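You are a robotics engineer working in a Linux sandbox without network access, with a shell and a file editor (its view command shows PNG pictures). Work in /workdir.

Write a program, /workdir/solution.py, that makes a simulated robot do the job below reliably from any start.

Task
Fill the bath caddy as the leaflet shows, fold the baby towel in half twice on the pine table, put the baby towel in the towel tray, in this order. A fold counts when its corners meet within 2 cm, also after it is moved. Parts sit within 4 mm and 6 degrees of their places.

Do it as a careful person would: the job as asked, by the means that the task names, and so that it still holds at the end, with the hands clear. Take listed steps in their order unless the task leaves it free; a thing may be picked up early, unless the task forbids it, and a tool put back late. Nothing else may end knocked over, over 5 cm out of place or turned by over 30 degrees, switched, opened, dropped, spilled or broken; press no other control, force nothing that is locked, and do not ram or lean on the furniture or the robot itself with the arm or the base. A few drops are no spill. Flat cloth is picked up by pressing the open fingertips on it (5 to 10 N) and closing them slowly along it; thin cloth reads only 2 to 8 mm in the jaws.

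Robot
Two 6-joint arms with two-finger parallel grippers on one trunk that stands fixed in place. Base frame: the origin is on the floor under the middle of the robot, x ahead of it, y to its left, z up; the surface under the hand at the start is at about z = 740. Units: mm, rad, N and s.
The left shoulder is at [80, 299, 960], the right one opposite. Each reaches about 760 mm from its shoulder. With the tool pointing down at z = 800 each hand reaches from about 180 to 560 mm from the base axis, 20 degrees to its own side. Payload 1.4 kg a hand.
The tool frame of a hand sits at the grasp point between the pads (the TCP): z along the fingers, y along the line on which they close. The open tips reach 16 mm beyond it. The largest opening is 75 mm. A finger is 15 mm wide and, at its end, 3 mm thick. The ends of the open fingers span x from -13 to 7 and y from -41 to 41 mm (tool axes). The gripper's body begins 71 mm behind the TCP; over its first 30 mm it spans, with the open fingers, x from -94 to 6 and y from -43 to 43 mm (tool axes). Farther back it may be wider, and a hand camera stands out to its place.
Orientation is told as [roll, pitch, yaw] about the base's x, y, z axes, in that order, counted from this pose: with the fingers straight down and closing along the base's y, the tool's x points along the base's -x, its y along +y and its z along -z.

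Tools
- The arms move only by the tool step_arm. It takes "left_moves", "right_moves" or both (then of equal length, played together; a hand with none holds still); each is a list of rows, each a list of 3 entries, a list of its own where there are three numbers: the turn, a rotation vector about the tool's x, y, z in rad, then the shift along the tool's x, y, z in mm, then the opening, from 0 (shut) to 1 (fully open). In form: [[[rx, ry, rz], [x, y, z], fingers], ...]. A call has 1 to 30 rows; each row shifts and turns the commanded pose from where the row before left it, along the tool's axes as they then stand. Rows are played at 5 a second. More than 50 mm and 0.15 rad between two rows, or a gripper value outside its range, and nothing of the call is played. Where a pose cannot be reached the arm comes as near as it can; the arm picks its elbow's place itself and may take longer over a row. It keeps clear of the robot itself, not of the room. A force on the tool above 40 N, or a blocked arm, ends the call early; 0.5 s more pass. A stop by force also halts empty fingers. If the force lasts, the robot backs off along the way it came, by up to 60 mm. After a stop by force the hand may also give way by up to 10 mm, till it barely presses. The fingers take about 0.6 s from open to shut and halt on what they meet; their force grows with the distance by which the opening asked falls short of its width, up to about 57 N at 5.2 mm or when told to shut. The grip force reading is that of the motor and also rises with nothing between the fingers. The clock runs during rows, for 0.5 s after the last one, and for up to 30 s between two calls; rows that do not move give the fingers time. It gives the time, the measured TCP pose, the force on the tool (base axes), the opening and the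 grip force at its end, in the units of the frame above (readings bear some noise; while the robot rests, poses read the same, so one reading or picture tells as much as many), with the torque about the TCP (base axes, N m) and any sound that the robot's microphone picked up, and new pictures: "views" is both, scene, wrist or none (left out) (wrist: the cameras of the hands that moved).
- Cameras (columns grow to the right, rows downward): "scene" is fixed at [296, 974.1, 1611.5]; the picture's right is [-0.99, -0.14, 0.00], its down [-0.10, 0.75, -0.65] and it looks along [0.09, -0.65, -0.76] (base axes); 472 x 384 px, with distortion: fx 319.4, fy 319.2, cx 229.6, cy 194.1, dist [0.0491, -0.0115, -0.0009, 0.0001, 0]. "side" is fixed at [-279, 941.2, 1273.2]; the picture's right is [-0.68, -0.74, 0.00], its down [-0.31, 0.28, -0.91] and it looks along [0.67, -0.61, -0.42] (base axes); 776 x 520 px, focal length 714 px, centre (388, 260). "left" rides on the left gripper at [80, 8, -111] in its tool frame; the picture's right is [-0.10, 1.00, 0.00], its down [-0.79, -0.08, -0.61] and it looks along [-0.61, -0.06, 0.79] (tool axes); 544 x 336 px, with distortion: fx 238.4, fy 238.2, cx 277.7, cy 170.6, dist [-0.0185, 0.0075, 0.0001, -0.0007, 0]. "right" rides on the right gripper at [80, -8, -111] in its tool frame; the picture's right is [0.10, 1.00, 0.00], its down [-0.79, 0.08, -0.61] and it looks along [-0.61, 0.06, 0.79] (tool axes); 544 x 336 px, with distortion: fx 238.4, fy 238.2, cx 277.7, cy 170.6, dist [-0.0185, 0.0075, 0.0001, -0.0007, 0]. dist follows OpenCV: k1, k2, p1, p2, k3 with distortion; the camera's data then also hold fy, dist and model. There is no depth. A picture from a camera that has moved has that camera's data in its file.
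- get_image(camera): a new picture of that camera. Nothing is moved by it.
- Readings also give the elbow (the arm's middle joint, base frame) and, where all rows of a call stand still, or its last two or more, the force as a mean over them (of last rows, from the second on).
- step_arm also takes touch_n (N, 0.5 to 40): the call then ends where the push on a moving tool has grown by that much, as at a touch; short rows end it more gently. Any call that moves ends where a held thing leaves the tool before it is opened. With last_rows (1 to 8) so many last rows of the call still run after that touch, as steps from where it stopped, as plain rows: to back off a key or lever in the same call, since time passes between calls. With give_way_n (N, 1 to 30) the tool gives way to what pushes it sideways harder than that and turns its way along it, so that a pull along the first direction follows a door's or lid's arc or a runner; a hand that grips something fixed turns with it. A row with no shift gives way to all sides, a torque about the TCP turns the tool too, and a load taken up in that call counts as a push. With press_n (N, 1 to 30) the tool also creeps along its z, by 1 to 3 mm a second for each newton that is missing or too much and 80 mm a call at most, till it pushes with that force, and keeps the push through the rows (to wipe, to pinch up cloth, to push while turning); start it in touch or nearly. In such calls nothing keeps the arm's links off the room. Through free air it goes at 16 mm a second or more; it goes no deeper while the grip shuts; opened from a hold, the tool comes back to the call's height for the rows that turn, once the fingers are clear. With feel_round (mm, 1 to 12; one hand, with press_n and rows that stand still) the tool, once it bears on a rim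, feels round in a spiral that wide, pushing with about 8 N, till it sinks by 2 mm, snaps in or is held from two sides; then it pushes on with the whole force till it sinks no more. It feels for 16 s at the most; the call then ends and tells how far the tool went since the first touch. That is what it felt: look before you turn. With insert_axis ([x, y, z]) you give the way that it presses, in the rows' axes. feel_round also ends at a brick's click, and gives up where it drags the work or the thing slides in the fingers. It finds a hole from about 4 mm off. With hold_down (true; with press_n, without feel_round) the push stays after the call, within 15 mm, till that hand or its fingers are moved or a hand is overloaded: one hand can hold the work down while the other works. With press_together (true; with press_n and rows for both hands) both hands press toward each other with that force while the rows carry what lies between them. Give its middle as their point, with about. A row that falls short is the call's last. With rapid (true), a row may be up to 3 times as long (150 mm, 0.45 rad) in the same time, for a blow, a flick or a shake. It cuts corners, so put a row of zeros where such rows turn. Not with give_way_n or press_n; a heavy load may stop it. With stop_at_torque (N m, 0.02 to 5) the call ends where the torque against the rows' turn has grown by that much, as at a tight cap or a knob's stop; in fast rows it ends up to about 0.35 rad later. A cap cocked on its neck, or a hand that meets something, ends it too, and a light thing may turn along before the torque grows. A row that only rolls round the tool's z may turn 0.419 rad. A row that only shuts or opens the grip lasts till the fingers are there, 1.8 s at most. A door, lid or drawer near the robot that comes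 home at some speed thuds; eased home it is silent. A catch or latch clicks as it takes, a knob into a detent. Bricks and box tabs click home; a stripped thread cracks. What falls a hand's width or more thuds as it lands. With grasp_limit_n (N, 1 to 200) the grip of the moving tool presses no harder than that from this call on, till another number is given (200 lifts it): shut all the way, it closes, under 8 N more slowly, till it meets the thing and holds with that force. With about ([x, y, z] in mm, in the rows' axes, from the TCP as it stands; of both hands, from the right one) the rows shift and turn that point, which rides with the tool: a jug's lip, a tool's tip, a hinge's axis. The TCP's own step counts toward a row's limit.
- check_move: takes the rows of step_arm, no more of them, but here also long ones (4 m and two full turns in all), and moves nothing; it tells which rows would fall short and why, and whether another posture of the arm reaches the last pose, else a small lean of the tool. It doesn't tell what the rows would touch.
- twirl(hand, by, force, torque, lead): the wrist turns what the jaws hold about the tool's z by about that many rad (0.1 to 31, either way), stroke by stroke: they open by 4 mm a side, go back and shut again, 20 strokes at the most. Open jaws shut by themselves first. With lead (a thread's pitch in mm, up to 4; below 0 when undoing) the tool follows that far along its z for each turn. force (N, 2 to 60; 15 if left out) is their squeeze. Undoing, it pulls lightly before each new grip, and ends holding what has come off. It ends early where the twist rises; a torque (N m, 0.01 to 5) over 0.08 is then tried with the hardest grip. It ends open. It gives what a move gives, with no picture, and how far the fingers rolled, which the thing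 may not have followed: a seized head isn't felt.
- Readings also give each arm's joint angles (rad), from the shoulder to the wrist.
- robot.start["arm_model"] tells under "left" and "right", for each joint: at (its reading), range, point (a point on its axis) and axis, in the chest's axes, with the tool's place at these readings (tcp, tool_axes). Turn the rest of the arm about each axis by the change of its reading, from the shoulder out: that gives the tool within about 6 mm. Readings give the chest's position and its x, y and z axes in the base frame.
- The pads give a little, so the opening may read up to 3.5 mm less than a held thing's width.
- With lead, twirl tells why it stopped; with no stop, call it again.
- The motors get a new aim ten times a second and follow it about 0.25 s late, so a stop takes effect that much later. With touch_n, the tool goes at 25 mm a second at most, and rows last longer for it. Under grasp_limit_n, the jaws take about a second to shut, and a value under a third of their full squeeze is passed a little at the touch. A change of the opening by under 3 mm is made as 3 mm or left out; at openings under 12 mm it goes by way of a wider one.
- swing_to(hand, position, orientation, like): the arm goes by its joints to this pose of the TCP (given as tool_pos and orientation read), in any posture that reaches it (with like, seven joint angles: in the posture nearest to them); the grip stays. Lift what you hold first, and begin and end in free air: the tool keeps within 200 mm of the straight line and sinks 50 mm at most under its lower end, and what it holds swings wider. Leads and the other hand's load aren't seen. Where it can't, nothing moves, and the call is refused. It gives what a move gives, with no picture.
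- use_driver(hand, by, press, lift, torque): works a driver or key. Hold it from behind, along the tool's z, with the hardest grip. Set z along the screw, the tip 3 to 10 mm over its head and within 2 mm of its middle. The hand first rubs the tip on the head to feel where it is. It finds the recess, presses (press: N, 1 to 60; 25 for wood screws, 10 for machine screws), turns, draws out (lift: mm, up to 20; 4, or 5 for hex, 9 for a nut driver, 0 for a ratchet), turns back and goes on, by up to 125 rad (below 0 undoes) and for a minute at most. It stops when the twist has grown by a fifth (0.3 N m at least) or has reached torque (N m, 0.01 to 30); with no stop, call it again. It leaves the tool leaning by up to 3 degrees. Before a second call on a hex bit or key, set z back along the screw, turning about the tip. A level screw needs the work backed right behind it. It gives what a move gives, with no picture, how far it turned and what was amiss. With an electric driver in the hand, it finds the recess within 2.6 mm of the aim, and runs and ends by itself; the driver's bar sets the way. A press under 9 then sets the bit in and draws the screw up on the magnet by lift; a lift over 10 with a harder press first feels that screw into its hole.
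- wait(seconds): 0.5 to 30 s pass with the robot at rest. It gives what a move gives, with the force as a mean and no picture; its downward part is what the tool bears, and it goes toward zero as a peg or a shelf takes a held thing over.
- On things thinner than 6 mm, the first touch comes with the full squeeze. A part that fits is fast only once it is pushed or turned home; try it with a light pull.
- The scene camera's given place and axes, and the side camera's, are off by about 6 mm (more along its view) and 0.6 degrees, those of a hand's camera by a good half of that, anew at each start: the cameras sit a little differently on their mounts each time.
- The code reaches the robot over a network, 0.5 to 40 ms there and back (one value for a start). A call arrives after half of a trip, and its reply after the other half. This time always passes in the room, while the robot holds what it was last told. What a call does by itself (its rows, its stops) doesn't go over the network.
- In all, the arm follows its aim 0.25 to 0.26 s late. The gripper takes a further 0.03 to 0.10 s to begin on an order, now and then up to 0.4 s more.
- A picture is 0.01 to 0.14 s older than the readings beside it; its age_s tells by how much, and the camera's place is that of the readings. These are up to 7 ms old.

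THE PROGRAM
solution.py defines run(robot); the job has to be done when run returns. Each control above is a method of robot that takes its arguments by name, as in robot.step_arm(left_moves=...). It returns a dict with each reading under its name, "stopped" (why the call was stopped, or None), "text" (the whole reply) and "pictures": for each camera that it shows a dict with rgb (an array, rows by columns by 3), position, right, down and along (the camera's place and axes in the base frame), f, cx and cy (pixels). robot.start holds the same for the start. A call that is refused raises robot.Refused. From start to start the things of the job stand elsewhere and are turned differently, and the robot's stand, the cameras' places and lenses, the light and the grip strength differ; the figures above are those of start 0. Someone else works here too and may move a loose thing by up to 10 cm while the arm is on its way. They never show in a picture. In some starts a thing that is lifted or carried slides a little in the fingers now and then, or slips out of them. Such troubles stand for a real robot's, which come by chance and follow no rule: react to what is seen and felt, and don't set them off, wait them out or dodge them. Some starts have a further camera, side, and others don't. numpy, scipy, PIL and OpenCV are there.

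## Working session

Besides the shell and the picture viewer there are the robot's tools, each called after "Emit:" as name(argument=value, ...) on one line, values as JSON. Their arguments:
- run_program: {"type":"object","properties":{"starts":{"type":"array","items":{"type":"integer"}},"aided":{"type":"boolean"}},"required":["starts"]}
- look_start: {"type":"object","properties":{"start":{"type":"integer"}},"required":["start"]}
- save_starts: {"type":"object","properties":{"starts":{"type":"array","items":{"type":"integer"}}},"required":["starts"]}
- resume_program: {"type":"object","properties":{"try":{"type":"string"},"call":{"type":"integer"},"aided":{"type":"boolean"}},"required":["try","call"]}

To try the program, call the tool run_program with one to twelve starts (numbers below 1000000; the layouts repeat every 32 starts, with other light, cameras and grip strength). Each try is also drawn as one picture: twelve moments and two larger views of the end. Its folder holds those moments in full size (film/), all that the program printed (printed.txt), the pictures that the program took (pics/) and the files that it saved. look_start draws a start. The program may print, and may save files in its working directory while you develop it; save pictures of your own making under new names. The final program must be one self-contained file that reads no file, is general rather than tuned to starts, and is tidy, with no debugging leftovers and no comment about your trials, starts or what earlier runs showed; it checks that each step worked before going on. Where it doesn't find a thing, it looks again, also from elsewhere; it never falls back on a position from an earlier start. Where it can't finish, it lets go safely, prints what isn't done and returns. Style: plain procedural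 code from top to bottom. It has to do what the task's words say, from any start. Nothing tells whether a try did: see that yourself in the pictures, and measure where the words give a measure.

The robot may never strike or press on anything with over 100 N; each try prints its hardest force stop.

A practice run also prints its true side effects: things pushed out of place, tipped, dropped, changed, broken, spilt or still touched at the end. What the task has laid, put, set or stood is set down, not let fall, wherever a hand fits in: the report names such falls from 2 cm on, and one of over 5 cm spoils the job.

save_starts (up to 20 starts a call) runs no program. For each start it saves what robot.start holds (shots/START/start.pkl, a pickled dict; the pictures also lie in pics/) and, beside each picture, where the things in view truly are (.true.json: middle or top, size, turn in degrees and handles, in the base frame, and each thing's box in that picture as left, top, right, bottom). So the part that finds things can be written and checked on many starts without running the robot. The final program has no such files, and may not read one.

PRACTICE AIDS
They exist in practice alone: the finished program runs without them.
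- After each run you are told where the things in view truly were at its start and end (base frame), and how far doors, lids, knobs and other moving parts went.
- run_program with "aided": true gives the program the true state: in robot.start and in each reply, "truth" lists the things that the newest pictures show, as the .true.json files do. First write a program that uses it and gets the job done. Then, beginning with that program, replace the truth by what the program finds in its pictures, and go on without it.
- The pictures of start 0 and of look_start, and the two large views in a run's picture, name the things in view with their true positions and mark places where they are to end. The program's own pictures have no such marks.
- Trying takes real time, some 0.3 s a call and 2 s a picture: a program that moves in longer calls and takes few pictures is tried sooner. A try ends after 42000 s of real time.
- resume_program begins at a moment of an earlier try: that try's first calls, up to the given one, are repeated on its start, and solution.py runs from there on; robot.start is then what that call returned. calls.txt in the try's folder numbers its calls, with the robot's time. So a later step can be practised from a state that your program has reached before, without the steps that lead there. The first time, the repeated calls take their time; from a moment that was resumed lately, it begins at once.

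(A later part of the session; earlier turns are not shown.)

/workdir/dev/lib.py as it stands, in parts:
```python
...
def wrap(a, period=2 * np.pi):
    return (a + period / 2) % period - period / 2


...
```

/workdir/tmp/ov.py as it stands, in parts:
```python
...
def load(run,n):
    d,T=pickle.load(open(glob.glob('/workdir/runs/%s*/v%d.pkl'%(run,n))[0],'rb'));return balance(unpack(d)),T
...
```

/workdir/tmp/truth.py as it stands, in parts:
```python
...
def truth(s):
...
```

```bash
cd /workdir && cat src/p6_caddy.py
```

```text
# --------------------------------------------------------- filling the caddy

OVER_ALL = TABLE + 145
SURVEY = [((260, 330, 990), 0, -0.1), ((270, 620, 990), 0.5, 0.1), ((430, 600, 1000), 0.4, 0.4), ((430, 330, 1000), 0, 0.15)]
FURTHER = [((400, 120, 990), -0.2, 0.2), ((230, 170, 1000), -0.3, -0.05), ((330, 480, 990), 1.3, 0.1), ((370, 740, 990), 0.9, 0.65),
           ((540, 450, 990), 0.2, 0.45), ((450, 380, 960), -1.0, 0.1)]


def carried_spheres(arm, thing=None, held=None):
    spheres = hand_spheres(max(arm.grip * 75, arm.width))
    if thing:
        points = placed(thing.points[::len(thing.points) // 70 + 1], held)
        spheres = np.vstack([spheres, np.c_[points, np.ones(len(points))]])
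    return spheres


def travel(arm, world, pose, thing=None, held=None):
    """Go over to above a tool pose. Gives the postures that lead down to it."""
    goal = motors_for(arm, *pose)
    if slack(goal) < 0:
        raise Trouble("a pose is out of reach")
    up, over, down = route(arm, obstacles(world, [thing]), carried_spheres(arm, thing, held), goal, TABLE + 60 if thing else OVER_ALL)
    follow((arm, up + over), rest=2, learn=0.15)
    return down


def levelled(pose):
    return pose[0], rot_z(yaw_of(pose[1]))


def note_pose(world, thing, pose):
    thing.pose = pose
    if thing.stand and is_upright(pose) and not in_caddy(world, pose[0]):
        world.stands[thing.name] = (levelled(pose), [thing.stand])


def refit(views, world, thing):
    """Fit a resting thing anew, from where it was and from where its colours are. Gives the share of its
    outline that the pictures bear out; inf if too little of it is in sight."""
    p, R = thing.pose
    if is_upright(thing.pose):
        p, R = levelled((np.r_[p[:2], TABLE + (FLOOR if in_caddy(world, p) else thing.foot)], R))
    screens = obstacles(world, [thing])
    fit = fit_resting(views, thing, (p, R), 10, screens, 2)
    spots = np.r_[fit.pose[0][:2], p[2]] + grid(np.zeros(3), 27, 27, 3) @ rot_z(yaw_of(fit.pose[1])).T
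    scores = probe_scores(views, colour_probes(thing), spots, fit.pose[1])
    if scores.max() > scores[len(scores) // 2] + 0.04:
        other = fit_resting(views, thing, (spots[scores.argmax()], R), 10, screens, 2)
        fit = other if other.share > fit.share + 0.05 and other.support > fit.support + 3 else fit
    if fit.count >= 25 and fit.share > 0.45 and np.linalg.norm(fit.pose[0] - p) < 42:
        note_pose(world, thing, fit.pose)
    return fit.share if fit.count >= 45 or fit.share > 0.45 else np.inf


def see_caddy(view, world, caddy, spread, screens):
    """The caddy's pose as this picture shows it, from a guess; the world's caddy follows it."""
    for doubt in (spread, 8):
        fit, share, count, _ = fit_caddy(view, caddy, [doubt, doubt, doubt / 2 + 1, 8, 8, 4 * doubt], (2 * doubt + 3, 6, 4, 2, 2), screens)
        if share > 0.55 and count > 30:
            move_caddy(world, fit)
            return fit
    if share < 0.35 and in_sight(view, project(view, placed(CADDY_EDGES[0], caddy))).sum() > 170:
        raise Trouble("the caddy is not where it was")
    return caddy


def move_caddy(world, pose):
    level = np.r_[pose[0][:2], TABLE], rot_z(yaw_of(pose[1]))
    for thing in world.things:
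        if thing.placed:
            thing.pose = compose(level, compose(invert(world.caddy), thing.pose))
    world.caddy = level


def contents(world, held=(), moved=(np.zeros(3), np.eye(3))):
    """The solids of the things, with those in the caddy moved by a pose."""
    found = [*held] + [(compose(moved, thing.pose) if thing.placed else thing.pose, thing.solids) for thing in world.things if thing.pose is not None]
    return gather(found) if found else None


def locate_caddy(views, world):
    """Find the caddy anew if it has been moved."""
    def best_fit(poses):
        screens = [contents(world, [], compose(pose, invert(world.caddy))) for pose in poses]
        return max((fit_caddy(view, pose, [8, 8, 4, 8, 8, 50], (16, 10, 6, 4, 2, 2), screen) for view in views for pose, screen in zip(poses, screens)),
                   key=lambda fit: fit[1] * fit[2])

    fit = best_fit([world.caddy])
    if fit[1] < 0.55 or fit[2] < 70:
        top = [[x, y, 40] for x in range(-128, 129, 16) for y in (13, 67)] + [[x, y, 40] for x in (103, 129) for y in range(-66, 10, 12)]
        wood = [[x, y, 0] for x in range(-128, 129, 16) for y in (-85, 85)] + [[x, y, 0] for x in (-147, 147) for y in range(-64, 65, 16)]
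        probes, spots = [(np.array(top, float), "white"), (np.array(wood, float), "pine")], grid(world.caddy[0], 132, 132, 6)
        scores = [(probe_scores(views, probes, spots, turn), turn) for turn in (world.caddy[1] @ rot_z(yaw) for yaw in np.radians(np.arange(-45, 46, 3)))]
        fit = best_fit([(spots[score.argmax()], turn) for score, turn in sorted(scores, key=lambda item: -item[0].max())[:5]])
    if fit[1] > 0.55 and fit[2] > 70:
        move_caddy(world, fit[0])


def locate(views, world, tipped):
    """Find in the pictures whichever things are not where they were known to be."""
    locate_caddy(views, world)
    for thing in world.things:
        if thing.pose is not None and not thing.placed and refit(views, world, thing) < 0.3:
            thing.pose = None
    for thing in sorted((thing for thing in world.things if thing.pose is None), key=lambda thing: (thing.foot, -thing.solids[0][6])):
        beside = [p + 55 * rot_z(turn)[:, 0] for (p, _), _ in world.stands.values() for turn in np.arange(8) * np.pi / 4]
        fits = [search_thing(views, thing, np.eye(3), bodies(world), beside if thing.stand else [])]
        fits += [search_thing(views, thing, tip, bodies(world), []) for tip in thing.fallen if tipped]
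        if any(fits):
            note_pose(world, thing, max(filter(None, fits), key=lambda fit: fit.support).pose)


def survey(arm, world):
    """Look over the table, and from further places while a thing is missing."""
    views, world.doubted = [], False
    for places in (SURVEY, FURTHER):
        for point, yaw, lean in places:
            follow((arm, travel(arm, world, (np.array(point, float), tool_axes(yaw, lean)))), rest=2, learn=0.15)
            views.append(look(arm))
        if world.leaflet is None:
            world.leaflet = find_leaflet(views)[0]
        locate(views, world, places is FURTHER)
        if all(thing.pose is not None for thing in world.things):
            return


def as_planned(arm, world, thing, planned):
    """Look, and tell whether the thing and its neighbours are where the plan took them to be."""
    view = look(arm)
    for other in world.things:
        near = other.pose is not None and not other.placed and other.alarms < 2 and np.linalg.norm(other.pose[0] - planned[0]) < 220
        if (near or other is thing) and refit([view], world, other) < (0.25 if other is thing else 0.1):
            other.pose, other.alarms, world.doubted = None, other.alarms + 1, True
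            return False
    return np.linalg.norm(thing.pose[0] - planned[0]) < 28


def back_out(arm, distance=APPROACH):
    p, R = tool_pose(arm)
    follow((arm, line(arm, (p, R), (p - distance * R[:, 2], R), 18)), learn=0.15)


def holds(arm, grasp):
    return max(grasp.width - 7, 0.4) < arm.width < grasp.width + 5


def pick_up(arm, world, thing, grasp):
    """Grip a thing. Gives its pose in the tool's frame, or None if things were not as planned."""
    planned, opening = thing.pose, min(grasp.width + 2 * grip_gap(world, thing), 75)
    arm.grip = opening / 75
    p, R = compose(planned, grasp.tool)
    down = travel(arm, world, (p - APPROACH * R[:, 2], R))
    if len(down) > 1 and not as_planned(arm, world, thing, planned):
        return None
    follow((arm, down), rest=2)
    for back in (30, 0):
        if not as_planned(arm, world, thing, planned):
            back_out(arm, APPROACH - 30 if back == 0 else 1)
            return None
        p, R = compose(thing.pose, grasp.tool)
        move(arm, p - back * R[:, 2], R, -14 * R[:, 2], within=3.0 if back else 1.8, step=15)
    set_fingers(arm, 0, grasp_limit_n=thing.squeeze)
    if not holds(arm, grasp):
        set_fingers(arm, opening)
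        back_out(arm)
        return None
    return see_gripped(look(arm), world, thing, grasp)


def hand_freedom(view, pose, grasp, shifts, turns):
    """How a held thing's pose may be wrong: across the jaws, between them and away from the camera,
    and turned about the gripped point sideways, about the closing line and about the upright."""
    point, closing = placed(grasp.point, pose), view.tool[1][:, 1]
    return np.hstack([freedom(pose, shifts, [], (point, axes_about(closing, pose[0] - view.p))),
                      freedom(pose, [], turns, (point, axes_about(closing, UP)))])


def see_gripped(view, world, thing, grasp):
    """The pose in the tool's frame of a thing that the jaws have just shut on."""
    closing = view.tool[1][:, 1]
    pose = thing.pose[0] - closing * ((placed(grasp.point, thing.pose) - view.tool[0]) @ closing), thing.pose[1]
    ways = hand_freedom(view, pose, grasp, [1.5, 0.8, 0.5], thing.sway)
    fit, share, _ = fit_outline([view], thing.parts, pose, ways, obstacles(world, [thing]), (8, 5, 3, 2, 2), sheen=0.5)
    return compose(invert(view.tool), fit if share > 0.4 else pose)


def axes_about(y, z):
    """Axes with this y, and their z as near as can be to the given one."""
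    x = unit(np.cross(y, z))
    return np.column_stack([x, y, np.cross(x, y)])


def see_in_hand(view, world, thing, grasp, gripped):
    """The held thing's pose in the tool's frame, from a picture, and whether it has slid since it was gripped.
    Its distance from the camera shows least well, and is changed only by a slide."""
    pose, closing, screens = compose(view.tool, gripped), view.tool[1][:, 1], obstacles(world, [thing])
    ways = hand_freedom(view, pose, grasp, [1.0, 0.8, 1.0], np.multiply(thing.sway, (1, 1.5, 0.4)))
    firm = slid = fit_outline([view], thing.parts, pose, ways, screens, (5, 3, 2, 2), sheen=0.5)
    if firm[1] < 0.75:
        ways = freedom(pose, [1.0, 0.8, 6], np.maximum(thing.sway, (0, 70, 0)), (placed(grasp.point, pose), axes_about(closing, UP)))
        slid = fit_outline([view], thing.parts, pose, ways, screens, (20, 14, 8, 5, 3, 2, 2), sheen=0.5)
    if slid[1] > max(firm[1] + 0.12, 0.45):
        return compose(invert(view.tool), slid[0]), True
    return compose(invert(view.tool), firm[0]) if firm[1] > 0.35 else gripped, False


def likeliest_error(ray, misses, rim):
    """The error of a held thing's measured foot that is most worth allowing for, when the foot met the rim
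    at these measured offsets from its place. It is largest along the camera's ray."""
    draws = np.random.default_rng(0).standard_t(4, (1200, 4))
    errors = 0.8 * draws[:, :3] + 2.5 * draws[:, 3:] * ray
    weights = np.ones(len(errors))
    for offset in misses:
        weights *= 1 - 0.85 * ramp(-np.linalg.norm((offset + errors)[:, :2], axis=1), -1.6, 1.8)
    if misses:
        weights *= 0.02 + np.exp(-((np.clip(np.median(misses, 0)[2] - rim + 0.7, -6, 6) + errors[:, 2]) / 3) ** 2)
    near = np.exp(-((errors[:, None, :2] - errors[:, :2]) ** 2).sum(2) / 3) * weights
    best = near.sum(1).argmax()
    return np.r_[errors[best, :2], np.average(errors[:, 2], weights=near[best])] if misses else np.zeros(3)


def let_go(arm, world, thing, grasp):
    """Open as far as the neighbours allow, and back out."""
    solids = obstacles(world, [thing])
    gap = next((gap for gap in (8, 6, 4, 3) if clearance(arm_spheres(arm, arm.q, hand_spheres(grasp.width + 2 * gap)), solids) > 2), RELEASE_GAP)
    set_fingers(arm, min(grasp.width + 2 * gap, 75), rows=2)
    back_out(arm)


def put_down(arm, world, thing, plan, hold):
    """Carry the held thing to the plan's goal and set it down there. Where it meets a rim it is lifted,
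    and tried where the touches so far leave the most hope."""
    inside, caddy, error, misses = compose(invert(world.caddy), plan.goal), world.caddy, np.zeros(3), []
    tight = thing.socket and (plan.final or thing.stand is not None)
    rim = thing.rim if plan.final else thing.stand[6] if tight else 0
    hover = max(rim, 34) + 5 if tight else 50 + FLOOR - inside[0][2] if plan.final else 10

    def tool_at(height):
        p, R = compose(caddy, inside) if plan.final else plan.goal
        return compose((p + height * UP - error, R), invert(hold.seen))

    def measure(spread):
        nonlocal caddy
        view = look(arm)
        if not holds(arm, plan.grasp):
            raise Trouble("it slipped out of the fingers")
        hold.seen, slid = see_in_hand(view, world, thing, plan.grasp, hold.gripped)
        if slid:
            hold.gripped = hold.seen
            misses.clear()
        if plan.final:
            caddy = see_caddy(view, world, caddy, spread, contents(world, [(compose(view.tool, hold.seen), thing.solids)]))
        return unit(compose(view.tool, hold.seen)[0] - view.p)

    measure(3)
    down = travel(arm, world, tool_at(56), thing, hold.seen)
    if len(down) > 1:
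        measure(5)
    follow((arm, down), rest=2)
    for attempt in range(14 if tight else 6):
        error = likeliest_error(measure(4 if attempt == 0 else 2), misses, rim)
        for again in range(3):
            move(arm, *tool_at(hover), 12 * UP, within=1.0 if tight else 1.6, step=15, about=hold.seen[0])
            if tight and attempt == again == 0:
                measure(2)
            if np.linalg.norm(miss(arm, *tool_at(hover), hold.seen[0])[:2]) < (1.1 if tight else 2):
                break
        offset = hover * UP + sink(arm, *tool_at(hover), hold.seen[0], hover + (1 if thing.socket else 3))
        if tight and 8 <= offset[2] < rim - 5:
            offset += sink(arm, *tool_pose(arm), hold.seen[0], offset[2] - 2)
        if offset[2] < 8 and (tight or not plan.final or np.linalg.norm(offset[:2]) < 2.3):
            thing.pose = compose(tool_pose(arm), hold.seen)
            return let_go(arm, world, thing, plan.grasp)
        if offset[2] >= 8:
            misses.append(offset - error)
        follow((arm, line(arm, tool_pose(arm), tool_at(hover + 6), 9, hold.seen[0])), learn=0)
    raise Trouble("it did not go into its place")


def look_at_caddy(arm, world, postures):
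    """Pictures from some postures (None: from here), with their poses set right by what they show of the caddy."""
    views, fits = [], []
    for q in postures:
        if q is not None:
            follow((arm, travel(arm, world, forward(arm, q + arm.offsets))), rest=2)
        views.append(look(arm))
        fits.append(see_caddy(views[-1], world, world.caddy, 4, contents(world)))
    for view, fit in zip(views, fits):
        view.p, view.R = compose(compose(world.caddy, invert(fit)), (view.p, view.R))
    return views


def sits_right(views, world, thing):
    """Measure a thing at its place in the caddy, and tell whether it sits right; None if too little of it is in sight."""
    place = place_of(world.caddy, thing)
    start = place[0], rot_z(yaw_of(thing.pose[1]))
    middle = (thing.points.max(0) + thing.points.min(0)) / 2 * UP
    tilt = 60 if thing.socket and len(views) > 1 else 25
    ways = freedom(start, [3, 3, 1.2] if thing.socket else [5, 5, 1.2], [tilt, tilt, 100], (place[0] + 20 * UP, np.eye(3)))
    pose, share, count = fit_outline(views, thing.parts, start, ways, obstacles(world, [thing]))
    if count < 25:
        return None
    thing.pose = pose if share > 0.33 else None
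    off = np.linalg.norm((placed(middle, pose) - place[0])[:2])
    turn = abs(wrap(yaw_of(pose[1]) - yaw_of(place[1]), 2 * np.pi / thing.alike)) if thing.alike < YAWS else 0
    wobbles = thing.name == "thermometer" and len(views) > 1 and pose[1][2, 2] < np.cos(0.07)
    return share > 0.33 and (off < 2.9 or thing.socket) and turn < 0.08 and not wobbles


def overlooks(arm, world, thing):
    """Postures, one from each side, in which the hand's camera has the steepest and freest view of a thing's place."""
    place, solids, best = place_of(world.caddy, thing), obstacles(world, [thing]), {}
    points = placed(thing.points[::len(thing.points) // 40 + 1], place)
    for yaw, lean, aside in product(np.arange(-1.8, 1.9, 0.4), np.arange(0, 1, 0.1), (-0.6, -0.3, 0, 0.3, 0.6)):
        R = rot_z(heading(arm, place[0])) @ rot_y(-lean) @ tool_axes(yaw)
        ray = R @ unit(np.array([-0.25, aside, 0.95]))
        eye = points.mean(0) - 290 * ray
        p = eye - R @ arm.mount[0]
        q = motors_for(arm, p, R)
        if slack(q) > 0.05 and elbow_bend(arm, q) > 0.8 and p[2] > OVER_ALL + 20:
            best[yaw > 0] = min(best.get(yaw > 0, (9, q)), (ray[2] + screened(eye, points, solids).mean(), q), key=lambda item: item[0])
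    return [q for _, q in best.values()]


def is_in_place(arm, world, thing):
    """Check a thing that has just been put in; where the first look leaves a doubt, also from above."""
    put = thing.pose
    verdict = sits_right(look_at_caddy(arm, world, [None]), world, thing)
    if not verdict and not thing.socket:
        thing.pose = put
        verdict = sits_right(look_at_caddy(arm, world, overlooks(arm, world, thing)), world, thing)
    return verdict in (True, None)


def lift(arm, height):
    p, R = tool_pose(arm)
    follow((arm, line(arm, (p, R), (p + height * UP, R), 12)))


def turn_in_place(arm, world, thing, plan, held):
    """Give the held thing the plan's direction, a little lifted, and set it down where it stood."""
    rise, start = 18 if thing.socket else 5, tool_pose(arm)
    p, R = compose((placed(held[0], start), plan.goal[1]), invert(held))
    stops = [start, (start[0] + rise * UP, start[1]), (p + rise * UP, R), (p, R)]
    follow((arm, [q for a, b in zip(stops, stops[1:]) for q in line(arm, a, b, 15, held[0])]), learn=0)
    thing.pose = compose(tool_pose(arm), held)
    let_go(arm, world, thing, plan.grasp)


def transfer(arm, world, thing, plan):
    """Carry out one plan; a thing that can't be set down there is put back. Tells whether it could be gripped."""
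    near = np.linalg.norm((plan.goal[0] - thing.pose[0])[:2]) < (5 if thing.socket else 15) and is_upright(thing.pose)
    held = pick_up(arm, world, thing, plan.grasp)
    if held is None:
        return False
    if near and (not plan.final or thing.name == "hairbrush"):
        turn_in_place(arm, world, thing, plan, held)
        return True
    hold, back = Record(gripped=held, seen=held), Record(grasp=plan.grasp, goal=levelled(compose(tool_pose(arm), held)), final=False)
    was_upright, thing.pose, thing.placed = is_upright(thing.pose), None, False
    try:
        lift(arm, 45)
        put_down(arm, world, thing, plan, hold)
    except Trouble:
        if holds(arm, plan.grasp) and arm.grip == 0 and was_upright:
            put_down(arm, world, thing, back, hold)
        raise
    return True


def recover(arm, world):
    """Lower whatever is still held till it rests, let go and get clear."""
    p, R = tool_pose(arm)
    try:
        if arm.grip == 0 and arm.width > 0.4:
            sink(arm, p, R, np.zeros(3), min(p[2] - TABLE - 15, 90))
    except Trouble as trouble:
        print("While letting go: %s" % trouble)
    try:
        set_fingers(arm, min(arm.width + 6, 75), rows=2)
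        back_out(arm, 40)
    except Trouble as trouble:
        print("While getting clear: %s" % trouble)
    world.doubted = True


def fill_in(arm, world, thing):
    """Bring one thing to its place in the caddy."""
    for attempt in range(8):
        if thing.pose is None or world.doubted:
            survey(arm, world)
        if thing.pose is None:
            raise Trouble("the " + thing.name + " was not found")
        moved, plan = next_move(arm, world, thing)
        try:
            if transfer(arm, world, moved, plan) and plan.final:
                thing.placed = is_in_place(arm, world, thing)
        except Trouble as trouble:
            print("While moving the %s: %s" % (moved.name, trouble))
            moved.spurned.append(plan.grasp.key)
            recover(arm, world)
        if thing.placed:
            return
    raise Trouble("the " + thing.name + " is not in its place")


def fill_caddy(arm, world):
    """Put all things into the caddy, look it over, and set right what doesn't sit right."""
    for attempt in range(4):
        for thing in world.things:
            if not thing.placed:
                fill_in(arm, world, thing)
        views = look_at_caddy(arm, world, calibration_postures(arm, world.caddy, 4))
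        for thing in world.things:
            thing.placed = sits_right(views, world, thing) in (True, None)
        if all(thing.placed for thing in world.things):
            return
    raise Trouble("not all things sit right in the caddy")
```

```bash
cd /workdir && cat runs/053_start20/log.txt | cut -c1-260; ls runs/053_start20; python3 - <<'E'
import pickle,glob
fs=sorted(glob.glob('/workdir/runs/053_start20/v*.pkl'),key=lambda f:int(f.split('/v')[-1][:-4]))
v,T=pickle.load(open(fs[-1],'rb'))
for t in T:
    if 'towel' in t['name']: print(t)
E
```

```text
SNAP flat 54 [ 309   48  743  305 -212  743  641 -196  743  647   30  743] 770.0 0.96
 sky [136.5 190.7]
 sky [230.3 190.8]
TRAY 62 [ 529.7 -401.8] (array([-2.3, -3.8]), np.float64(-0.1))
 BOX 78 [484. -83.] 0.0 [360. 262.]
 EDGE 78 [305.2 -81.4] yaw -1.0 half 127.7 moved [1.2 1.6] true [(0, 2, 129), (1, 2, -131)]
 EDGE 88 [307.  -83.1] yaw -1.3 half 127.9 moved [ 1.8 -1.6] true [(0, -1, 131), (1, 1, -129)]
 GRIP 91 True [('l', 2.2, array([ 5.1, -6.6,  4.6]), 'push 0', array([  9.6, -15.1]), array([  9.6, -15.1])), ('r', 2.5, array([4.8, 0.7, 2.1]), 'push 0', array([10.3, 14.7]), array([10.3, 14.7]))]
SNAP grip 92 [ 320   38  746  313 -203  741  606 -231  743  631   28  743] 758.0 0.93
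 lane 0
 CARRY 93 [('l', 2.2, array([ 5.8, -2.7,  0.2]), array([ -0.3, -14.9])), ('r', 2.5, array([5. , 1. , 1.6]), array([ 0.3, 14.9]))]
SNAP carry 94 [ 252   42  902  246 -202  899  478 -225  743  487   34  743] 911.0 0.73
 EDGE 98 [483.7 -97.8] yaw -1.8 half 126.4 moved [-5.5 10.8] true [(2, 2, 127), (3, 1, -132)]
 CARRY 99 [('l', 2.2, array([ 1.4, -4.8,  1.5]), array([  4.5, -15.1])), ('r', 2.5, array([2.7, 2.8, 0.1]), array([ 0.5, 14.9]))]
SNAP carry 100 [ 476   35  761  470 -203  757  481 -226  743  489   34  743] 769.0 0.49
SNAP fold1 104 [ 489   36  750  488 -209  763  481 -226  743  489   34  743] 763.0 0.5
REL fold1 [ 0  2  7 17] z [10 23  3  3] max 18
 BOX 121 [407.  -95.8] 0.9 [174.2 266.4]
 EDGE 121 [ 408.7 -222.2] yaw 0.8 half 78.5 moved [6.8 0.4] true [(1, 12, -80), (2, -5, -72)]
 EDGE 129 [ 407.5 -223.3] yaw -1.1 half 78.5 moved [-1.1  1.2] true [(1, 16, -80), (2, -1, -74)]
 GRIP 132 True [('r', 4.0, array([-1.5,  2.4,  3.5]), 'push 0', array([ 0.5, 24.7]), array([ 0.5, 24.7]))]
SNAP grip 133 [ 488   29  750  487 -215  763  472 -230  743  489   27  743] 766.0 0.48
 CARRY 134 [('r', 4.0, array([ 0.2,  4.4, -0.1]), array([-0.,  0.]))]
SNAP carry 135 [ 488   29  750  497  -77  850  479 -114  853  489   27  743] 870.0 0.31
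 EDGE 137 [404.7  28.2] yaw 0.9 half 84.4 moved [19.6 -7.6] true [(0, 0, 83), (3, 2, 84)]
 CARRY 138 [('r', 4.0, array([1. , 0.9, 0.1]), array([5. , 0.1]))]
SNAP carry 139 [488  32 750 491  23 758 466  16 785 489  30 743] 806.0 0.25
SNAP fold2 143 [488  32 749 498  23 747 475  25 762 489  30 743] 783.0 0.26
REL fold2 [ -1   2   9  -7 -14  -5] z [ 9  7 22  3] max 23
 sky [226.9 191.1]
TRAY 147 [ 527.5 -400.7] (array([-4.5, -2.7]), np.float64(0.6))
 BOX 163 [407. -33.] 0.0 [182. 138.]
 EDGE 163 [405.3 -99. ] yaw 0.0 half 88.1 moved [3.  1.7] true []
 EDGE 171 [409.3 -98.1] yaw -0.4 half 88.1 moved [ 0.8 -4. ] true []
 GRIP 174 True [('r', 7.5, array([-0.5,  7.1,  2.5]), 'push 0', array([ 0.2, 29.6]), array([ 0.2, 29.6]))]
SNAP grip 175 [491  20 749 500  11 747 480  11 762 491  17 743] 784.0 0.25
 CARRY 176 [('r', 7.3, array([1. , 4.4, 1.5]), array([ 0.2, 29.6]))]
SNAP carry 177 [497  -4 749 506 -13 747 486 -11 762 498  -6 743] 784.0 0.25
 CARRY 178 [('r', 7.0, array([-3.4, -2.3, -2.8]), array([-5.5, 30.6]))]
SNAP carry 179 [ 527 -192  749  539 -197  747  520 -203  761  529 -194  743] 814.0 0.23
 CARRY 180 [('r', 6.8, array([-4.4, 10.6,  5.6]), array([30.1, 16.4]))]
SNAP carry 181 [ 599 -311  754  612 -320  753  599 -327  766  601 -314  747] 812.0 0.24
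SNAP tray 185 [ 599 -309  754  610 -317  752  599 -323  768  600 -312  747] 779.0 0.26
REL tray [ -1   3  10  -5  -1 -11] z [14 12 28  7] max 14
tray');in_tray('end')
                                      ~~~~~~~^^^^^^^
  File "solution.py", line 2000, in in_tray
    F=(np.array(tr['top'],float),rot_z(np.radians(tr['yaw']+90)));b=placed(np.array(t['corners'],float),invert(F));c=placed(G.c,invert(F))
                ~~^^^^^^^
KeyError: 'top'

calls.txt
film
film.png
log.txt
pics
printed.txt
solution.py
state100.pkl
state104.pkl
state133.pkl
state135.pkl
state139.pkl
state143.pkl
state175.pkl
state177.pkl
state179.pkl
state181.pkl
state185.pkl
state54.pkl
state92.pkl
state94.pkl
v108.pkl
v113.pkl
v117.pkl
v121.pkl
v125.pkl
v129.pkl
v137.pkl
v147.pkl
v151.pkl
v155.pkl
v159.pkl
v163.pkl
v167.pkl
v171.pkl
v58.pkl
v62.pkl
v66.pkl
v70.pkl
v74.pkl
v78.pkl
v86.pkl
v88.pkl
v96.pkl
v98.pkl
{'name': 'baby towel', 'centre': [410.0, -30.0, 753.0], 'corners': [[498.0, 23.0, 747.0], [323.0, 30.0, 747.0], [327.0, -89.0, 755.0], [489.0, -94.0, 757.0]], 'top_z': 783.0, 'own_corners': [[488.0, 32.0, 749.0], [498.0, 23.0, 747.0], [475.0, 25.0, 762.0], [489.0, 30.0, 743.0]], 'lies_open': 0.26}
{'name': 'towel tray', 'top': [532.0, -398.0, 744.0], 'size': [176.0, 216.0], 'yaw': -62.0}
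```

```bash
cd /workdir && grep -n '^def \|^[A-Z_]* =' src/p2_cam.py src/p3_see.py | cut -c1-170; cat tmp/data.py; cat tmp/w1.py
```

```text
src/p2_cam.py:4:def view_of(picture):
src/p2_cam.py:13:def project(view, points, pose=None):
src/p2_cam.py:27:def on_level(view, pixels, z):
src/p2_cam.py:35:def sample(image, pixels):
src/p2_cam.py:42:def in_sight(view, pixels, border=3):
src/p2_cam.py:49:def from_above(view, image, centre, size, z, scale):
src/p2_cam.py:56:def gripper_mask(rgb):
src/p2_cam.py:67:def look(arm):
src/p2_cam.py:77:def shifted(pose, change):
src/p2_cam.py:82:def robust_step(J, residuals, scale, prior, prior_offset, worth=1.0):
src/p2_cam.py:92:def strongest(profiles, offsets):
src/p2_cam.py:104:CADDY_HOLES = [(-101, 40, 21), (-45, 40, 19.5), (11, 40, 18), (67, 40, 16), (116, 37, 7.25), (116, -35, 8.25)]
src/p2_cam.py:107:def caddy_edges():
src/p2_cam.py:126:CADDY_EDGES = caddy_edges()
src/p2_cam.py:129:def fit_caddy(view, pose, spread, searches, screens=None):
src/p2_cam.py:163:def caddy_candidates(view, centre, size, yaws):
src/p2_cam.py:185:def search_caddy(view, centre, size, yaws, spread):
src/p2_cam.py:194:def solve_calibration(arm, shots, caddy, caddy_spread):
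src/p2_cam.py:219:def calibration_postures(arm, caddy, count):
src/p2_cam.py:242:def calibrate(arm, caddy, caddy_spread, count):
src/p2_cam.py:262:def find_caddy(arm):
src/p3_see.py:5:WOOD = np.float32([0.8, 0.675, 0.49])
src/p3_see.py:6:HUES = {"yellow": (49, 9, 0.62), "orange": (21, 9, 0.66), "red": (0, 9, 0.52), "pink": (341, 11, 0.34),
src/p3_see.py:11:def ramp(values, middle, width):
src/p3_see.py:15:def balance(view):
src/p3_see.py:28:def colour_map(view, colours, roughly=False):
src/p3_see.py:44:def turned(*rings, sides=28):
src/p3_see.py:50:def oval(centre, radii):
src/p3_see.py:55:def block(length, width, *rings):
src/p3_see.py:63:def plate(length, width, height):
src/p3_see.py:67:def facing(view, parts, pose):
src/p3_see.py:77:def hulls(view, parts, pose):
src/p3_see.py:87:def silhouette(view, parts, pose, grow=0):
src/p3_see.py:94:def outline(view, parts, pose, screens):
src/p3_see.py:117:def find_edges(view, colours, pixels, outward, search):
src/p3_see.py:135:def freedom(pose, shifts, turns, frame=None):
src/p3_see.py:142:def fit_outline(views, parts, pose, ways, screens, searches=(8, 5, 3, 2, 2), sheen=0.1):
import sys,pickle,glob,json,cv2,numpy as np,os
sys.path[:0]=['/workdir/tmp','/workdir/dev']
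from lib import *
from truth import truth,start
np.set_printoptions(precision=2,suppress=True,linewidth=200)
NAME={'yellow':'bath foam bottle','blue':'shampoo bottle','pink':'body milk bottle','green':'massage oil bottle','soap':'baby soap','jar':'cream jar','duck':'little duck','brush':'baby hairbrush','thermometer':'bath thermometer'}
def unpack(d):
    d=dict(d);d['rgb']=cv2.imdecode(d['rgb'],1);d['hidden']=cv2.imdecode(d['hidden'],0)>0;return Record(**d)
def pack(v):
    d={k:x for k,x in vars(v).items() if k in('rgb','hidden','p','R','focal','centre','dist','tool','angles')};d['rgb']=cv2.imencode('.png',v.rgb)[1];d['hidden']=cv2.imencode('.png',v.hidden.astype(np.uint8))[1];return d
def pose_of(t,name=''):
    R=rot_z(np.radians(t['yaw']));p=np.array([*t['centre'][:2],t['foot_top_z'][0]],float)
    if 'hairbrush' in t['name']: p-=R[:,0]*3
    return p,R
def poses(s):
    T=truth(s%32);o={k:pose_of(T[n]) for k,n in NAME.items() if n in T}
    for i,d in enumerate(T['divs'].values()): o['divider%d'%i]=pose_of(d)
    o['caddy']=pose_of(T['bath caddy']);return o
def pic(f):
    j=json.load(open(f[:-4]+'.json'));j['rgb']=cv2.imread(f)[...,::-1];return view_of(j)
def hand_views(s):
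    f='/workdir/tmp/hv%d.pkl'%s
    if not os.path.exists(f):
        d='/workdir/runs/044_start%d'%s;st=pickle.load(open(glob.glob(d+'/state*.pkl')[0],'rb'));L=Record(**st[0][0]);cad=st[1];out=[]
        for g in sorted(glob.glob(d+'/pics/*_left.png'))[1:10]:
            v=pic(g);v.hidden=gripper_mask(v.rgb);R=v.R@L.given_mount[1].T;p=v.p-R@L.given_mount[0]
            q=inverse(L,p+L.shift,R)
            if q is None: continue
            p,R=forward(L,q+L.offsets);v.p,v.R=p+R@L.mount[0],R@L.mount[1];v.tool=(p,R)
            (pc,Rc),sh,n,_=fit_caddy(v,cad,[4,4,4,8,8,8],(8,6,4,2,2))
            if sh>.7:
                T=cad[1]@Rc.T;v.p,v.R=cad[0]+T@(v.p-pc),T@v.R;out.append(pack(v))
        V=pickle.load(open(d+'/views.pkl','rb'))[0];out+=[V[k] for k in V if k[0]=='s']
        pickle.dump(out,open(f,'wb'))
    return [unpack(d) for d in pickle.load(open(f,'rb'))]
STARTS=[34,35,38,40,43,44,16,18,52,53,60,31]
from z7 import *
import time
R_=Record(side=-1,hand='right',shift=np.zeros(3),tilt=np.eye(3),offsets=np.zeros(6))
T2=lambda pose:(pose[1][:2,2]*100).astype(int)
for s in range(32):
    w,P=mkworld(s);T=truth(s)
    for t in w.things: t.pose=place_of(w.caddy,t)
    tr=T['towel tray'];w.stands['tray']=((np.array([*tr['top'][:2],740.]),rot_z(np.radians(tr['yaw']+90))),[TRAY_SOLID])
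    c=np.array(T['baby towel']['own_corners']);d=c[0]-c[1];R=rot_z(np.arctan2(-d[0],d[1]));p=(c[0]+c[1])/2;t0=time.time();o=[];prev=None
    for a in(arm,R_):
        ps=edge_poses(a,beside(w,arm,prev),p+a.side*111*R[:,1],R[:,0],SINGLE);prev=ps[-1];o.append('push %.0f %s %s'%(np.linalg.norm((ps[-1][0]+ps[-1][1]@PINCH-ps[0][0]-ps[0][1]@PINCH)[:2]),T2(ps[0]),T2(ps[-1])))
    fold=np.clip(p[0],297,320)+111*abs(R[1,0])-p[0];F=(np.r_[(p+fold*R[:,0])[:2],740],R);lane=free_lane(w,F)
    for x,h in((-65,166),(0,158),(157,24)):
      prev=None
      for a in(arm,R_):
        r=cloth_pose(a,beside(w,arm,prev),placed(np.array([x,lane+11+a.side*111,h]),F),R[:,0],0,.15);prev=r.pose;o.append(str(T2(prev))+(' c%.0f'%r.cost if r.cost>4 else ''))
    print(s,'%.0fs'%(time.time()-t0),'lane',lane,' | '.join(o),flush=True)
```

```bash
cd /workdir && ls shots/20 shots/20/pics; python3 - <<'E'
import json,glob
for f in glob.glob('/workdir/shots/20/**/*scene*.true.json',recursive=True):
    j=json.load(open(f))
    for t in (j if isinstance(j,list) else j.get('things',j)):
        if 'towel' in t['name'] or 'table' in t['name']: print(t)
E
cat tmp/truth.py; cat dev/cloth.py | head -150
```

```text
shots/20:
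pics
start.pkl

shots/20/pics:
000_left.json
000_left.png
000_left.true.json
000_right.json
000_right.png
000_right.true.json
000_scene.json
000_scene.png
000_scene.true.json
000_side.json
000_side.png
000_side.true.json
{'name': 'baby towel', 'centre': [475.0, -85.0, 745.0], 'corners': [[647.0, 30.0, 743.0], [309.0, 48.0, 743.0], [305.0, -212.0, 743.0], [641.0, -196.0, 743.0]], 'top_z': 770.0, 'own_corners': [[309.0, 48.0, 743.0], [305.0, -212.0, 743.0], [641.0, -196.0, 743.0], [647.0, 30.0, 743.0]], 'lies_open': 0.96, 'box': [215, 162, 346, 276]}
{'name': 'pine table', 'top': [645.0, 50.0, 740.0], 'size': [1380.0, 780.0], 'yaw': -90.0}
{'name': 'towel tray', 'top': [532.0, -398.0, 744.0], 'size': [176.0, 216.0], 'yaw': -62.0}
import json,os,pickle,numpy as np
def truth(s):
    th={}
    for c in ['scene','side','left','right']:
        f=f'/workdir/shots/{s}/pics/000_{c}.true.json'
        if os.path.exists(f):
            for t in json.load(open(f))['things']:
                key=t['name']
                if key=='caddy divider':
                    th.setdefault('divs',{})[tuple(t['centre'])]=t; continue
                th.setdefault(key,t)
    return th
def start(s): return pickle.load(open(f'/workdir/shots/{s}/start.pkl','rb'))

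def tip_of(R): return np.array([7.0 if R[2,0]<-0.03 else 1.0,0,16])
def least_lean(arm,pt,yaw,margin=0.1):
    for lean in np.arange(0,1.3,0.05):
        R=tool_axes(yaw,lean)
        if all(reaches(arm,pt+h*UP-R@tip_of(R),R,margin) for h in(-12,50)): return lean
def go(arms,poses,step=30,**o):
    n=max(len(line(a,tool_pose(a),ps,step)) for a,ps in zip(arms,poses))
    return follow(*[(a,line(a,tool_pose(a),ps,step,count=n)) for a,ps in zip(arms,poses)],**o)
def fingers(arms,w,rows=1,**o):
    return play([(a,[a.command]*(rows+1),list(np.r_[np.linspace(min(a.grip,max(a.width,w)/75),w/75,rows+1)[1:],w/75].clip(0,1))) for a in arms],**o)
def snap(robot,tag=''):
    t=TR(robot,'side')['baby towel'];P(mark(robot),tag,np.array(t['own_corners']).ravel(),t['top_z'],t.get('lies_open'),{k:v for k,v in t.items() if k not in('name','centre','corners','own_corners','top_z','lies_open','box')});return np.array(t['own_corners'],float)
def pinch(arms,pts,Rs,opening=40,depth=14,rows=16):
    ps=[pt-R@tip_of(R) for pt,R in zip(pts,Rs)]
    for a in arms: a.grip=opening/75
    go(arms,[(p+50*UP,R) for p,R in zip(ps,Rs)])
    go(arms,[(p+8*UP,R) for p,R in zip(ps,Rs)],step=10,learn=.6)
    P('miss',[miss(a,p+8*UP,R) for a,p,R in zip(arms,ps,Rs)])
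    follow(*[(a,line(a,(p+8*UP,R),(p-depth*UP-0.8*depth*R[:,2]*[1,1,0],R),5,count=5)) for a,p,R in zip(arms,ps,Rs)],learn=0,rest=2)
    P('pressed',[miss(a,p,R) for a,p,R in zip(arms,ps,Rs)])
    snap(arms[0].robot,'pressed')
    try: fingers(arms,0,rows)
    except Trouble as e:
        P('STOP',e,[a.width for a in arms]);fingers(arms,0,1)
    P('width',[a.width for a in arms],[miss(a,p,R) for a,p,R in zip(arms,ps,Rs)])
    return ps
def carry(arms,paths,**o):
    return follow(*[(a,[motors_for(a,pt-R@TIPC,R) for pt,R in path]) for a,path in zip(arms,paths)],learn=0,**o)
TIPC=np.array([1,0,12.])
def frame_of(c):
    ey=c[0]-c[1];ey[2]=0;ey/=np.linalg.norm(ey);ex=np.cross(ey,UP);o=(c[0]+c[1])/2;o[2]=740;return o,ex,ey,np.arctan2(ex[1],ex[0])
def report(c):
    o,ex,ey,yaw=frame_of(c);P('   L',(c[3]-c[0])@np.array([ex,ey,UP]).T,'R',(c[2]-c[1])@np.array([ex,ey,UP]).T)
def tips(arms): return [tool_pose(a)[0]+tool_pose(a)[1]@TIPC for a in arms]
def lean_of(a): return np.arcsin(np.clip(-tool_pose(a)[1][2,0],-1,1))
def dense(knots,step=18):
    knots=np.array(knots,float);out=[]
    for a,b in zip(knots,knots[1:]):
        n=int(np.linalg.norm((b-a)[:2])/step)+1;out+=[a+(b-a)*(k+1)/n for k in range(n)]
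    return np.array(out)
def shift(arms,d,n,grips=None,**o):
    tr=[]
    for a,di in zip(arms,d if np.ndim(d)>1 else [d]*len(arms)):
        p,R=tool_pose(a);cm,_=with_leads(a,line(a,(p,R),(p+di,R),1,count=n));tr.append((a,cm,[a.grip]*n if grips is None else list(np.array(grips)/75)))
    return play(tr,**o)

def axes_for(a,pt,yaw,toward,least=0.0,margin=.08):
    for l in np.arange(least,1.3,.02):
        R=rot_z(toward)@rot_y(-l)@tool_axes(yaw-toward)
        if reaches(a,pt-R@TIPC,R,margin): return R
    raise Trouble('no lean')
def pinch1(a,pt,R,opening,depth,steps,limit=None):
    p=pt-R@tip_of(R);a.grip=opening/75;stops=0
    move(a,p+40*UP,R);move(a,p+8*UP,R,12*UP,within=1.5,tries=2)
    def press(): follow((a,line(a,(p+3*UP,R),(p-depth*UP,R),5,count=3)),learn=0,rest=1)
    press();z=miss(a,p,R)
    o={} if limit is None else dict(grasp_limit_n=limit)
    for w in steps:
        try: play([(a,[a.command],[w/75])],**o)
        except Trouble as e:
            stops+=1;a.grip=w/75;press()
    if limit: play([(a,[a.command]*2,[0,0])],grasp_limit_n=200)
    return p,stops,z,miss(a,p,R)
def edge_grip(arms,pts,Rs,opening=36,depth=9,steps=(0,0)):
    ps=[pt-R@tip_of(R) for pt,R in zip(pts,Rs)]
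    for a in arms: a.grip=opening/75
    go(arms,[(p+50*UP,R) for p,R in zip(ps,Rs)])
    go(arms,[(p+10*UP,R) for p,R in zip(ps,Rs)],step=10,learn=.6)
    def press(): follow(*[(a,line(a,(p+5*UP,R),(p-depth*(UP+.3*rot_z(heading(a,p))[:,0]),R),5,count=3)) for a,p,R in zip(arms,ps,Rs)],learn=0,rest=1)
    press();z=[miss(a,p,R) for a,p,R in zip(arms,ps,Rs)]
    for w in steps:
        try: play([(a,[a.command],[w/75]) for a in arms])
        except Trouble as e:
            P('STOP',w,e)
    P('grip',z,[a.width for a in arms],[miss(a,p,R) for a,p,R in zip(arms,ps,Rs)])

def fold1(robot,L,Rt,side=25,far=452):
    c=snap(robot,'start');arms=[L,Rt];o,ex,ey,yaw=frame_of(c);S=(1,-1)
    pts=[c[0]+6*ex-19*ey,c[1]+6*ex+19*ey]
    for p in pts:p[2]=743
    def ax(s,yaw,scoop): return rot_z(yaw)@rot_y(-scoop)@tool_axes(-s*np.pi/2,.06)
    Rs=[ax(s,yaw,.1) for s in S]
    go(arms,[(p+200*UP+[0,s*40,0],R) for p,R,s in zip(pts,Rs,S)])
    edge_grip(arms,pts,Rs);c2=snap(robot,'pinched')
    def seg(K,tag):
        paths=[[],[]]
        for u,h,v,y in dense(K):
            for a,s,path in zip(arms,S,paths):
                pt=np.array([u,0,740+h])+[0,v,0]+rot_z(y)[:,1]*s*109
                for l in np.arange(0,1.2,.02):
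                    R=ax(s,y,l)
                    if reaches(a,pt-R@TIPC,R,.08): break
                path.append((pt,R))
        carry(arms,paths);c=snap(robot,tag);P([(a.width,t-p[-1][0],p[-1][1][:,2]*100) for a,t,p in zip(arms,tips(arms),paths)]);return c
    m=np.mean(tips(arms),0);v=o[1]+side
    c=seg([[m[0],8,m[1],yaw],[m[0]-5,20,v,0],[215,25,v,0],[215,150,v,0]],'slid')
    o,ex,ey,y=frame_of(c[::-1])
    f=lambda u,h:[(o+u*ex)[0],h,(o+u*ex)[1],y]
    seg([[215,150,v,0],f(-169,158),f(-50,46),f(-12,24)],'end')
    fingers(arms,24,1);shift(arms,30*UP,3);shift(arms,[100*UP-[70,0,0],100*UP-[70,50,0]],4)
    swing(L,motors_for(L,[300,330,1000],tool_axes(0,.1)));c=snap(robot,'up');report(c[::-1]);return c
def fold2(robot,A,inset=60,tilt=.3,inner=24,peak=122,slide=90):
    c=snap(robot,'start2');o,ex,ey,yaw=frame_of(c[::-1])
    R=rot_z(yaw)@rot_x(tilt)@tool_axes(0,0)
    pt=o-inset*ex+(-130+inner-18)*ey+4*UP
    swing(A,motors_for(A,pt+170*UP,R))
    edge_grip([A],[pt],[R]);c=snap(robot,'grip2')
    def seg2(K,tag):
        path=[]
        for v,h in dense(K):
            p=o-inset*ex+v*ey+h*UP;path.append((p,axes_for(A,p,yaw,heading(A,p),0.05)))
        carry([A],[path]);c=snap(robot,tag);P(A.width,tips([A])[0]-path[-1][0],path[-1][1][:,2]*100);return c
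    c=seg2([[-122,12],[-122,40],[-slide-15,peak-5]],'slid2')
    vf=((c[0]+c[3])/2-o)@ey;P(vf)
    seg2([[-slide-15,peak-5],[vf-130,peak]],'top2')
    seg2([[vf-130,peak],[vf-45,50],[vf-12,34]],'end2')
    fingers([A],26,1);shift([A],30*UP,3);shift([A],120*UP+[-40,-150,0],4);c=snap(robot,'up');P((c-c[3])@np.array([ex,ey,UP]).T)

def fold2b(robot,A,K,inset=82,tilt=.3,inner=26,snaps=()):
    c=snap(robot,'start2');o,ex,ey,yaw=frame_of(c[::-1])
    R=rot_z(yaw)@rot_x(tilt)@tool_axes(0,0)
    pt=o-inset*ex+(-130+inner-18)*ey+4*UP
    swing(A,motors_for(A,pt+170*UP,R))
    edge_grip([A],[pt],[R]);c=snap(robot,'grip2')
    lay2(robot,A,(o,ex,ey,yaw),K,inset)
def lay2(robot,A,F,K,inset):
    o,ex,ey,yaw=F
    for k in range(len(K)-1):
        path=[]
        for v,h,roll in dense(K[k:k+2]):
            p=o-inset*ex+v*ey+h*UP
            for l in np.arange(0,1.3,.02):
                hd=heading(A,p);R=rot_z(hd)@rot_y(-l)@rot_z(yaw-hd)@rot_x(roll)@tool_axes(0,0)
                if reaches(A,p-R@TIPC,R,.08): break
            path.append((p,R))
        carry([A],[path]);c=snap(robot,'k%d'%k);P(A.width,tips([A])[0]-path[-1][0],path[-1][1][:,2]*100)
    fingers([A],26,1);shift([A],30*UP,3);shift([A],120*UP+[-40,-150,0],4);c=snap(robot,'up');P((c-c[3])@np.array([ex,ey,UP]).T)

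def pairmax(c): return max(np.linalg.norm((a-b)[:2]) for a in c for b in c)
def to_tray(robot,A,inner=28,tilt=.3,opening=50,depth=9,lay=None):
    T=TR(robot,'side');t=T['baby towel'];P(t);tray=TR(robot,'scene')['towel tray']
    c=np.array(t['own_corners'],float);box=np.array(t['corners'],float)
    yaw=0.0;ex,ey=rot_z(yaw)[:,0],rot_z(yaw)[:,1]
    ymin=np.sort(box[:,1])[:2].mean();xm=box[:,0].mean()
    pt=np.array([xm,ymin+inner-opening/2,744.])
    for l in np.arange(0,1.3,.02):
        hd=heading(A,pt);R=rot_z(hd)@rot_y(-l)@rot_z(yaw-hd)@rot_x(max(tilt-l*np.sin(hd-yaw),0))@tool_axes(0,0)
        if reaches(A,pt-R@TIPC,R,.1) and reaches(A,pt+170*UP,R,.05): break
    P('lean',l,R[:,2]*100);tilt=max(tilt-l*np.sin(hd-yaw),0)
```

```bash
cd /workdir/tmp && python3 - <<'E'
from data import *
print('s nearL nearR yaw | far | tray x y yaw | caddy | table')
for s in range(32):
    T=truth(s);c=np.array(T['baby towel']['own_corners']);tr=T['towel tray'];cd=T['bath caddy']
    d=c[0]-c[1]
    tb=[t for k,t in T.items() if 'table' in k]
    print(s,c[:,:2].astype(int).tolist(),'%.0f'%np.degrees(np.arctan2(-d[0],d[1])),'tray',np.array(tr['top'][:2]).astype(int),int(wrap(tr['yaw']+90,180)),'caddy',np.array(cd['centre'][:2]).astype(int),int(cd['yaw']),tb[0].get('top') if tb else None,tb[0].get('size') if tb else None, tb[0].get('yaw') if tb else None)
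E
```

```text
s nearL nearR yaw | far | tray x y yaw | caddy | table
0 [[263, 175], [266, -84], [602, -59], [602, 167]] 1 tray [ 487 -239] 13 caddy [535 350] -96 [595.0, 200.0, 740.0] [1380.0, 780.0] -90.0
1 [[269, 186], [280, -73], [615, -36], [604, 191]] 2 tray [ 474 -237] 3 caddy [515 324] -81 [595.0, 200.0, 740.0] [1380.0, 780.0] -90.0
2 [[263, 159], [266, -101], [602, -75], [602, 152]] 1 tray [ 483 -239] -10 caddy [464 318] -92 [595.0, 200.0, 740.0] [1380.0, 780.0] -90.0
3 [[257, 74], [277, -184], [610, -137], [596, 87]] 4 tray [ 447 -371] 37 caddy [525 221] -88 [595.0, 100.0, 740.0] [1380.0, 780.0] -90.0
4 [[225, 191], [216, -66], [552, -55], [561, 172]] -2 tray [ 491 -267] 33 caddy [539 335] -95 [595.0, 200.0, 740.0] [1380.0, 780.0] -90.0
5 [[289, 198], [292, -60], [628, -32], [623, 194]] 1 tray [ 469 -257] 10 caddy [469 328] -89 [595.0, 200.0, 740.0] [1380.0, 780.0] -90.0
6 [[241, 178], [243, -81], [579, -56], [579, 169]] 0 tray [ 469 -255] -2 caddy [474 358] 83 [595.0, 200.0, 740.0] [1380.0, 780.0] -90.0
7 [[292, 234], [281, -25], [618, -18], [630, 208]] -2 tray [ 418 -204] -20 caddy [459 408] -90 [595.0, 250.0, 740.0] [1380.0, 780.0] -90.0
8 [[313, 207], [332, -51], [665, -5], [651, 220]] 4 tray [ 477 -176] -11 caddy [609 425] -110 [695.0, 250.0, 740.0] [1380.0, 780.0] -90.0
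9 [[271, 164], [274, -95], [610, -70], [610, 156]] 1 tray [ 494 -277] 21 caddy [472 343] 91 [595.0, 200.0, 740.0] [1380.0, 780.0] -90.0
10 [[278, 233], [266, -26], [602, -21], [616, 205]] -3 tray [ 416 -143] 5 caddy [509 408] -90 [645.0, 250.0, 740.0] [1380.0, 780.0] -90.0
11 [[259, 138], [260, -122], [596, -98], [597, 128]] 0 tray [ 526 -322] -26 caddy [606 350] -90 [645.0, 150.0, 740.0] [1380.0, 780.0] -90.0
12 [[191, 228], [193, -31], [529, -6], [529, 219]] 0 tray [ 343 -177] -20 caddy [484 403] 88 [545.0, 250.0, 740.0] [1380.0, 780.0] -90.0
13 [[259, 183], [255, -76], [591, -59], [597, 167]] -1 tray [ 503 -244] -16 caddy [523 329] -89 [595.0, 200.0, 740.0] [1380.0, 780.0] -90.0
14 [[239, 170], [240, -89], [576, -66], [578, 160]] 0 tray [ 365 -214] -7 caddy [459 358] -90 [595.0, 200.0, 740.0] [1380.0, 780.0] -90.0
15 [[191, 178], [193, -81], [529, -56], [529, 169]] 0 tray [ 398 -196] 6 caddy [432 366] 100 [545.0, 200.0, 740.0] [1380.0, 780.0] -90.0
16 [[207, 161], [227, -98], [560, -51], [546, 175]] 4 tray [ 419 -216] -2 caddy [459 358] -90 [595.0, 200.0, 740.0] [1380.0, 780.0] -90.0
17 [[241, 128], [243, -131], [579, -106], [579, 119]] 0 tray [ 455 -301] 2 caddy [519 284] 97 [595.0, 150.0, 740.0] [1380.0, 780.0] -90.0
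18 [[211, 279], [220, 19], [555, 53], [550, 279]] 2 tray [ 381 -110] 14 caddy [492 425] -98 [545.0, 300.0, 740.0] [1380.0, 780.0] -90.0
19 [[410, 192], [403, -67], [740, -54], [748, 172]] -2 tray [ 543 -216] -13 caddy [559 358] -90 [695.0, 200.0, 740.0] [1380.0, 780.0] -90.0
20 [[309, 48], [305, -212], [641, -196], [647, 30]] -1 tray [ 532 -398] 28 caddy [529 210] -75 [645.0, 50.0, 740.0] [1380.0, 780.0] -90.0
21 [[237, 126], [253, -133], [587, -92], [576, 134]] 4 tray [ 383 -286] -29 caddy [409 308] -90 [545.0, 150.0, 740.0] [1380.0, 780.0] -90.0
22 [[274, 225], [277, -34], [613, -9], [613, 217]] 1 tray [ 518 -165] 21 caddy [507 388] 91 [595.0, 250.0, 740.0] [1380.0, 780.0] -90.0
23 [[274, 176], [288, -83], [622, -42], [612, 183]] 3 tray [ 462 -248] -19 caddy [455 316] -90 [595.0, 200.0, 740.0] [1380.0, 780.0] -90.0
24 [[251, 187], [252, -72], [588, -49], [590, 177]] 0 tray [ 394 -265] 0 caddy [471 389] -75 [545.0, 200.0, 740.0] [1380.0, 780.0] -90.0
25 [[223, 182], [222, -77], [558, -57], [562, 170]] -0 tray [ 354 -211] -6 caddy [460 357] -90 [595.0, 200.0, 740.0] [1380.0, 780.0] -90.0
26 [[246, 236], [260, -23], [594, 17], [584, 243]] 3 tray [ 490 -232] -30 caddy [461 380] -92 [595.0, 250.0, 740.0] [1380.0, 780.0] -90.0
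27 [[222, 193], [232, -66], [567, -32], [561, 195]] 2 tray [ 480 -247] 12 caddy [460 344] -90 [595.0, 200.0, 740.0] [1380.0, 780.0] -90.0
28 [[303, 117], [310, -142], [645, -112], [642, 115]] 2 tray [ 457 -313] -4 caddy [468 341] -98 [595.0, 150.0, 740.0] [1380.0, 780.0] -90.0
29 [[263, 128], [253, -131], [589, -122], [600, 104]] -2 tray [ 485 -285] -27 caddy [452 295] -88 [595.0, 150.0, 740.0] [1380.0, 780.0] -90.0
30 [[298, 116], [328, -142], [659, -82], [636, 143]] 7 tray [ 545 -323] -8 caddy [547 278] -90 [645.0, 150.0, 740.0] [1380.0, 780.0] -90.0
31 [[301, 240], [313, -19], [647, 18], [640, 244]] 3 tray [ 560 -205] 31 caddy [509 408] -90 [645.0, 250.0, 740.0] [1380.0, 780.0] -90.0
```

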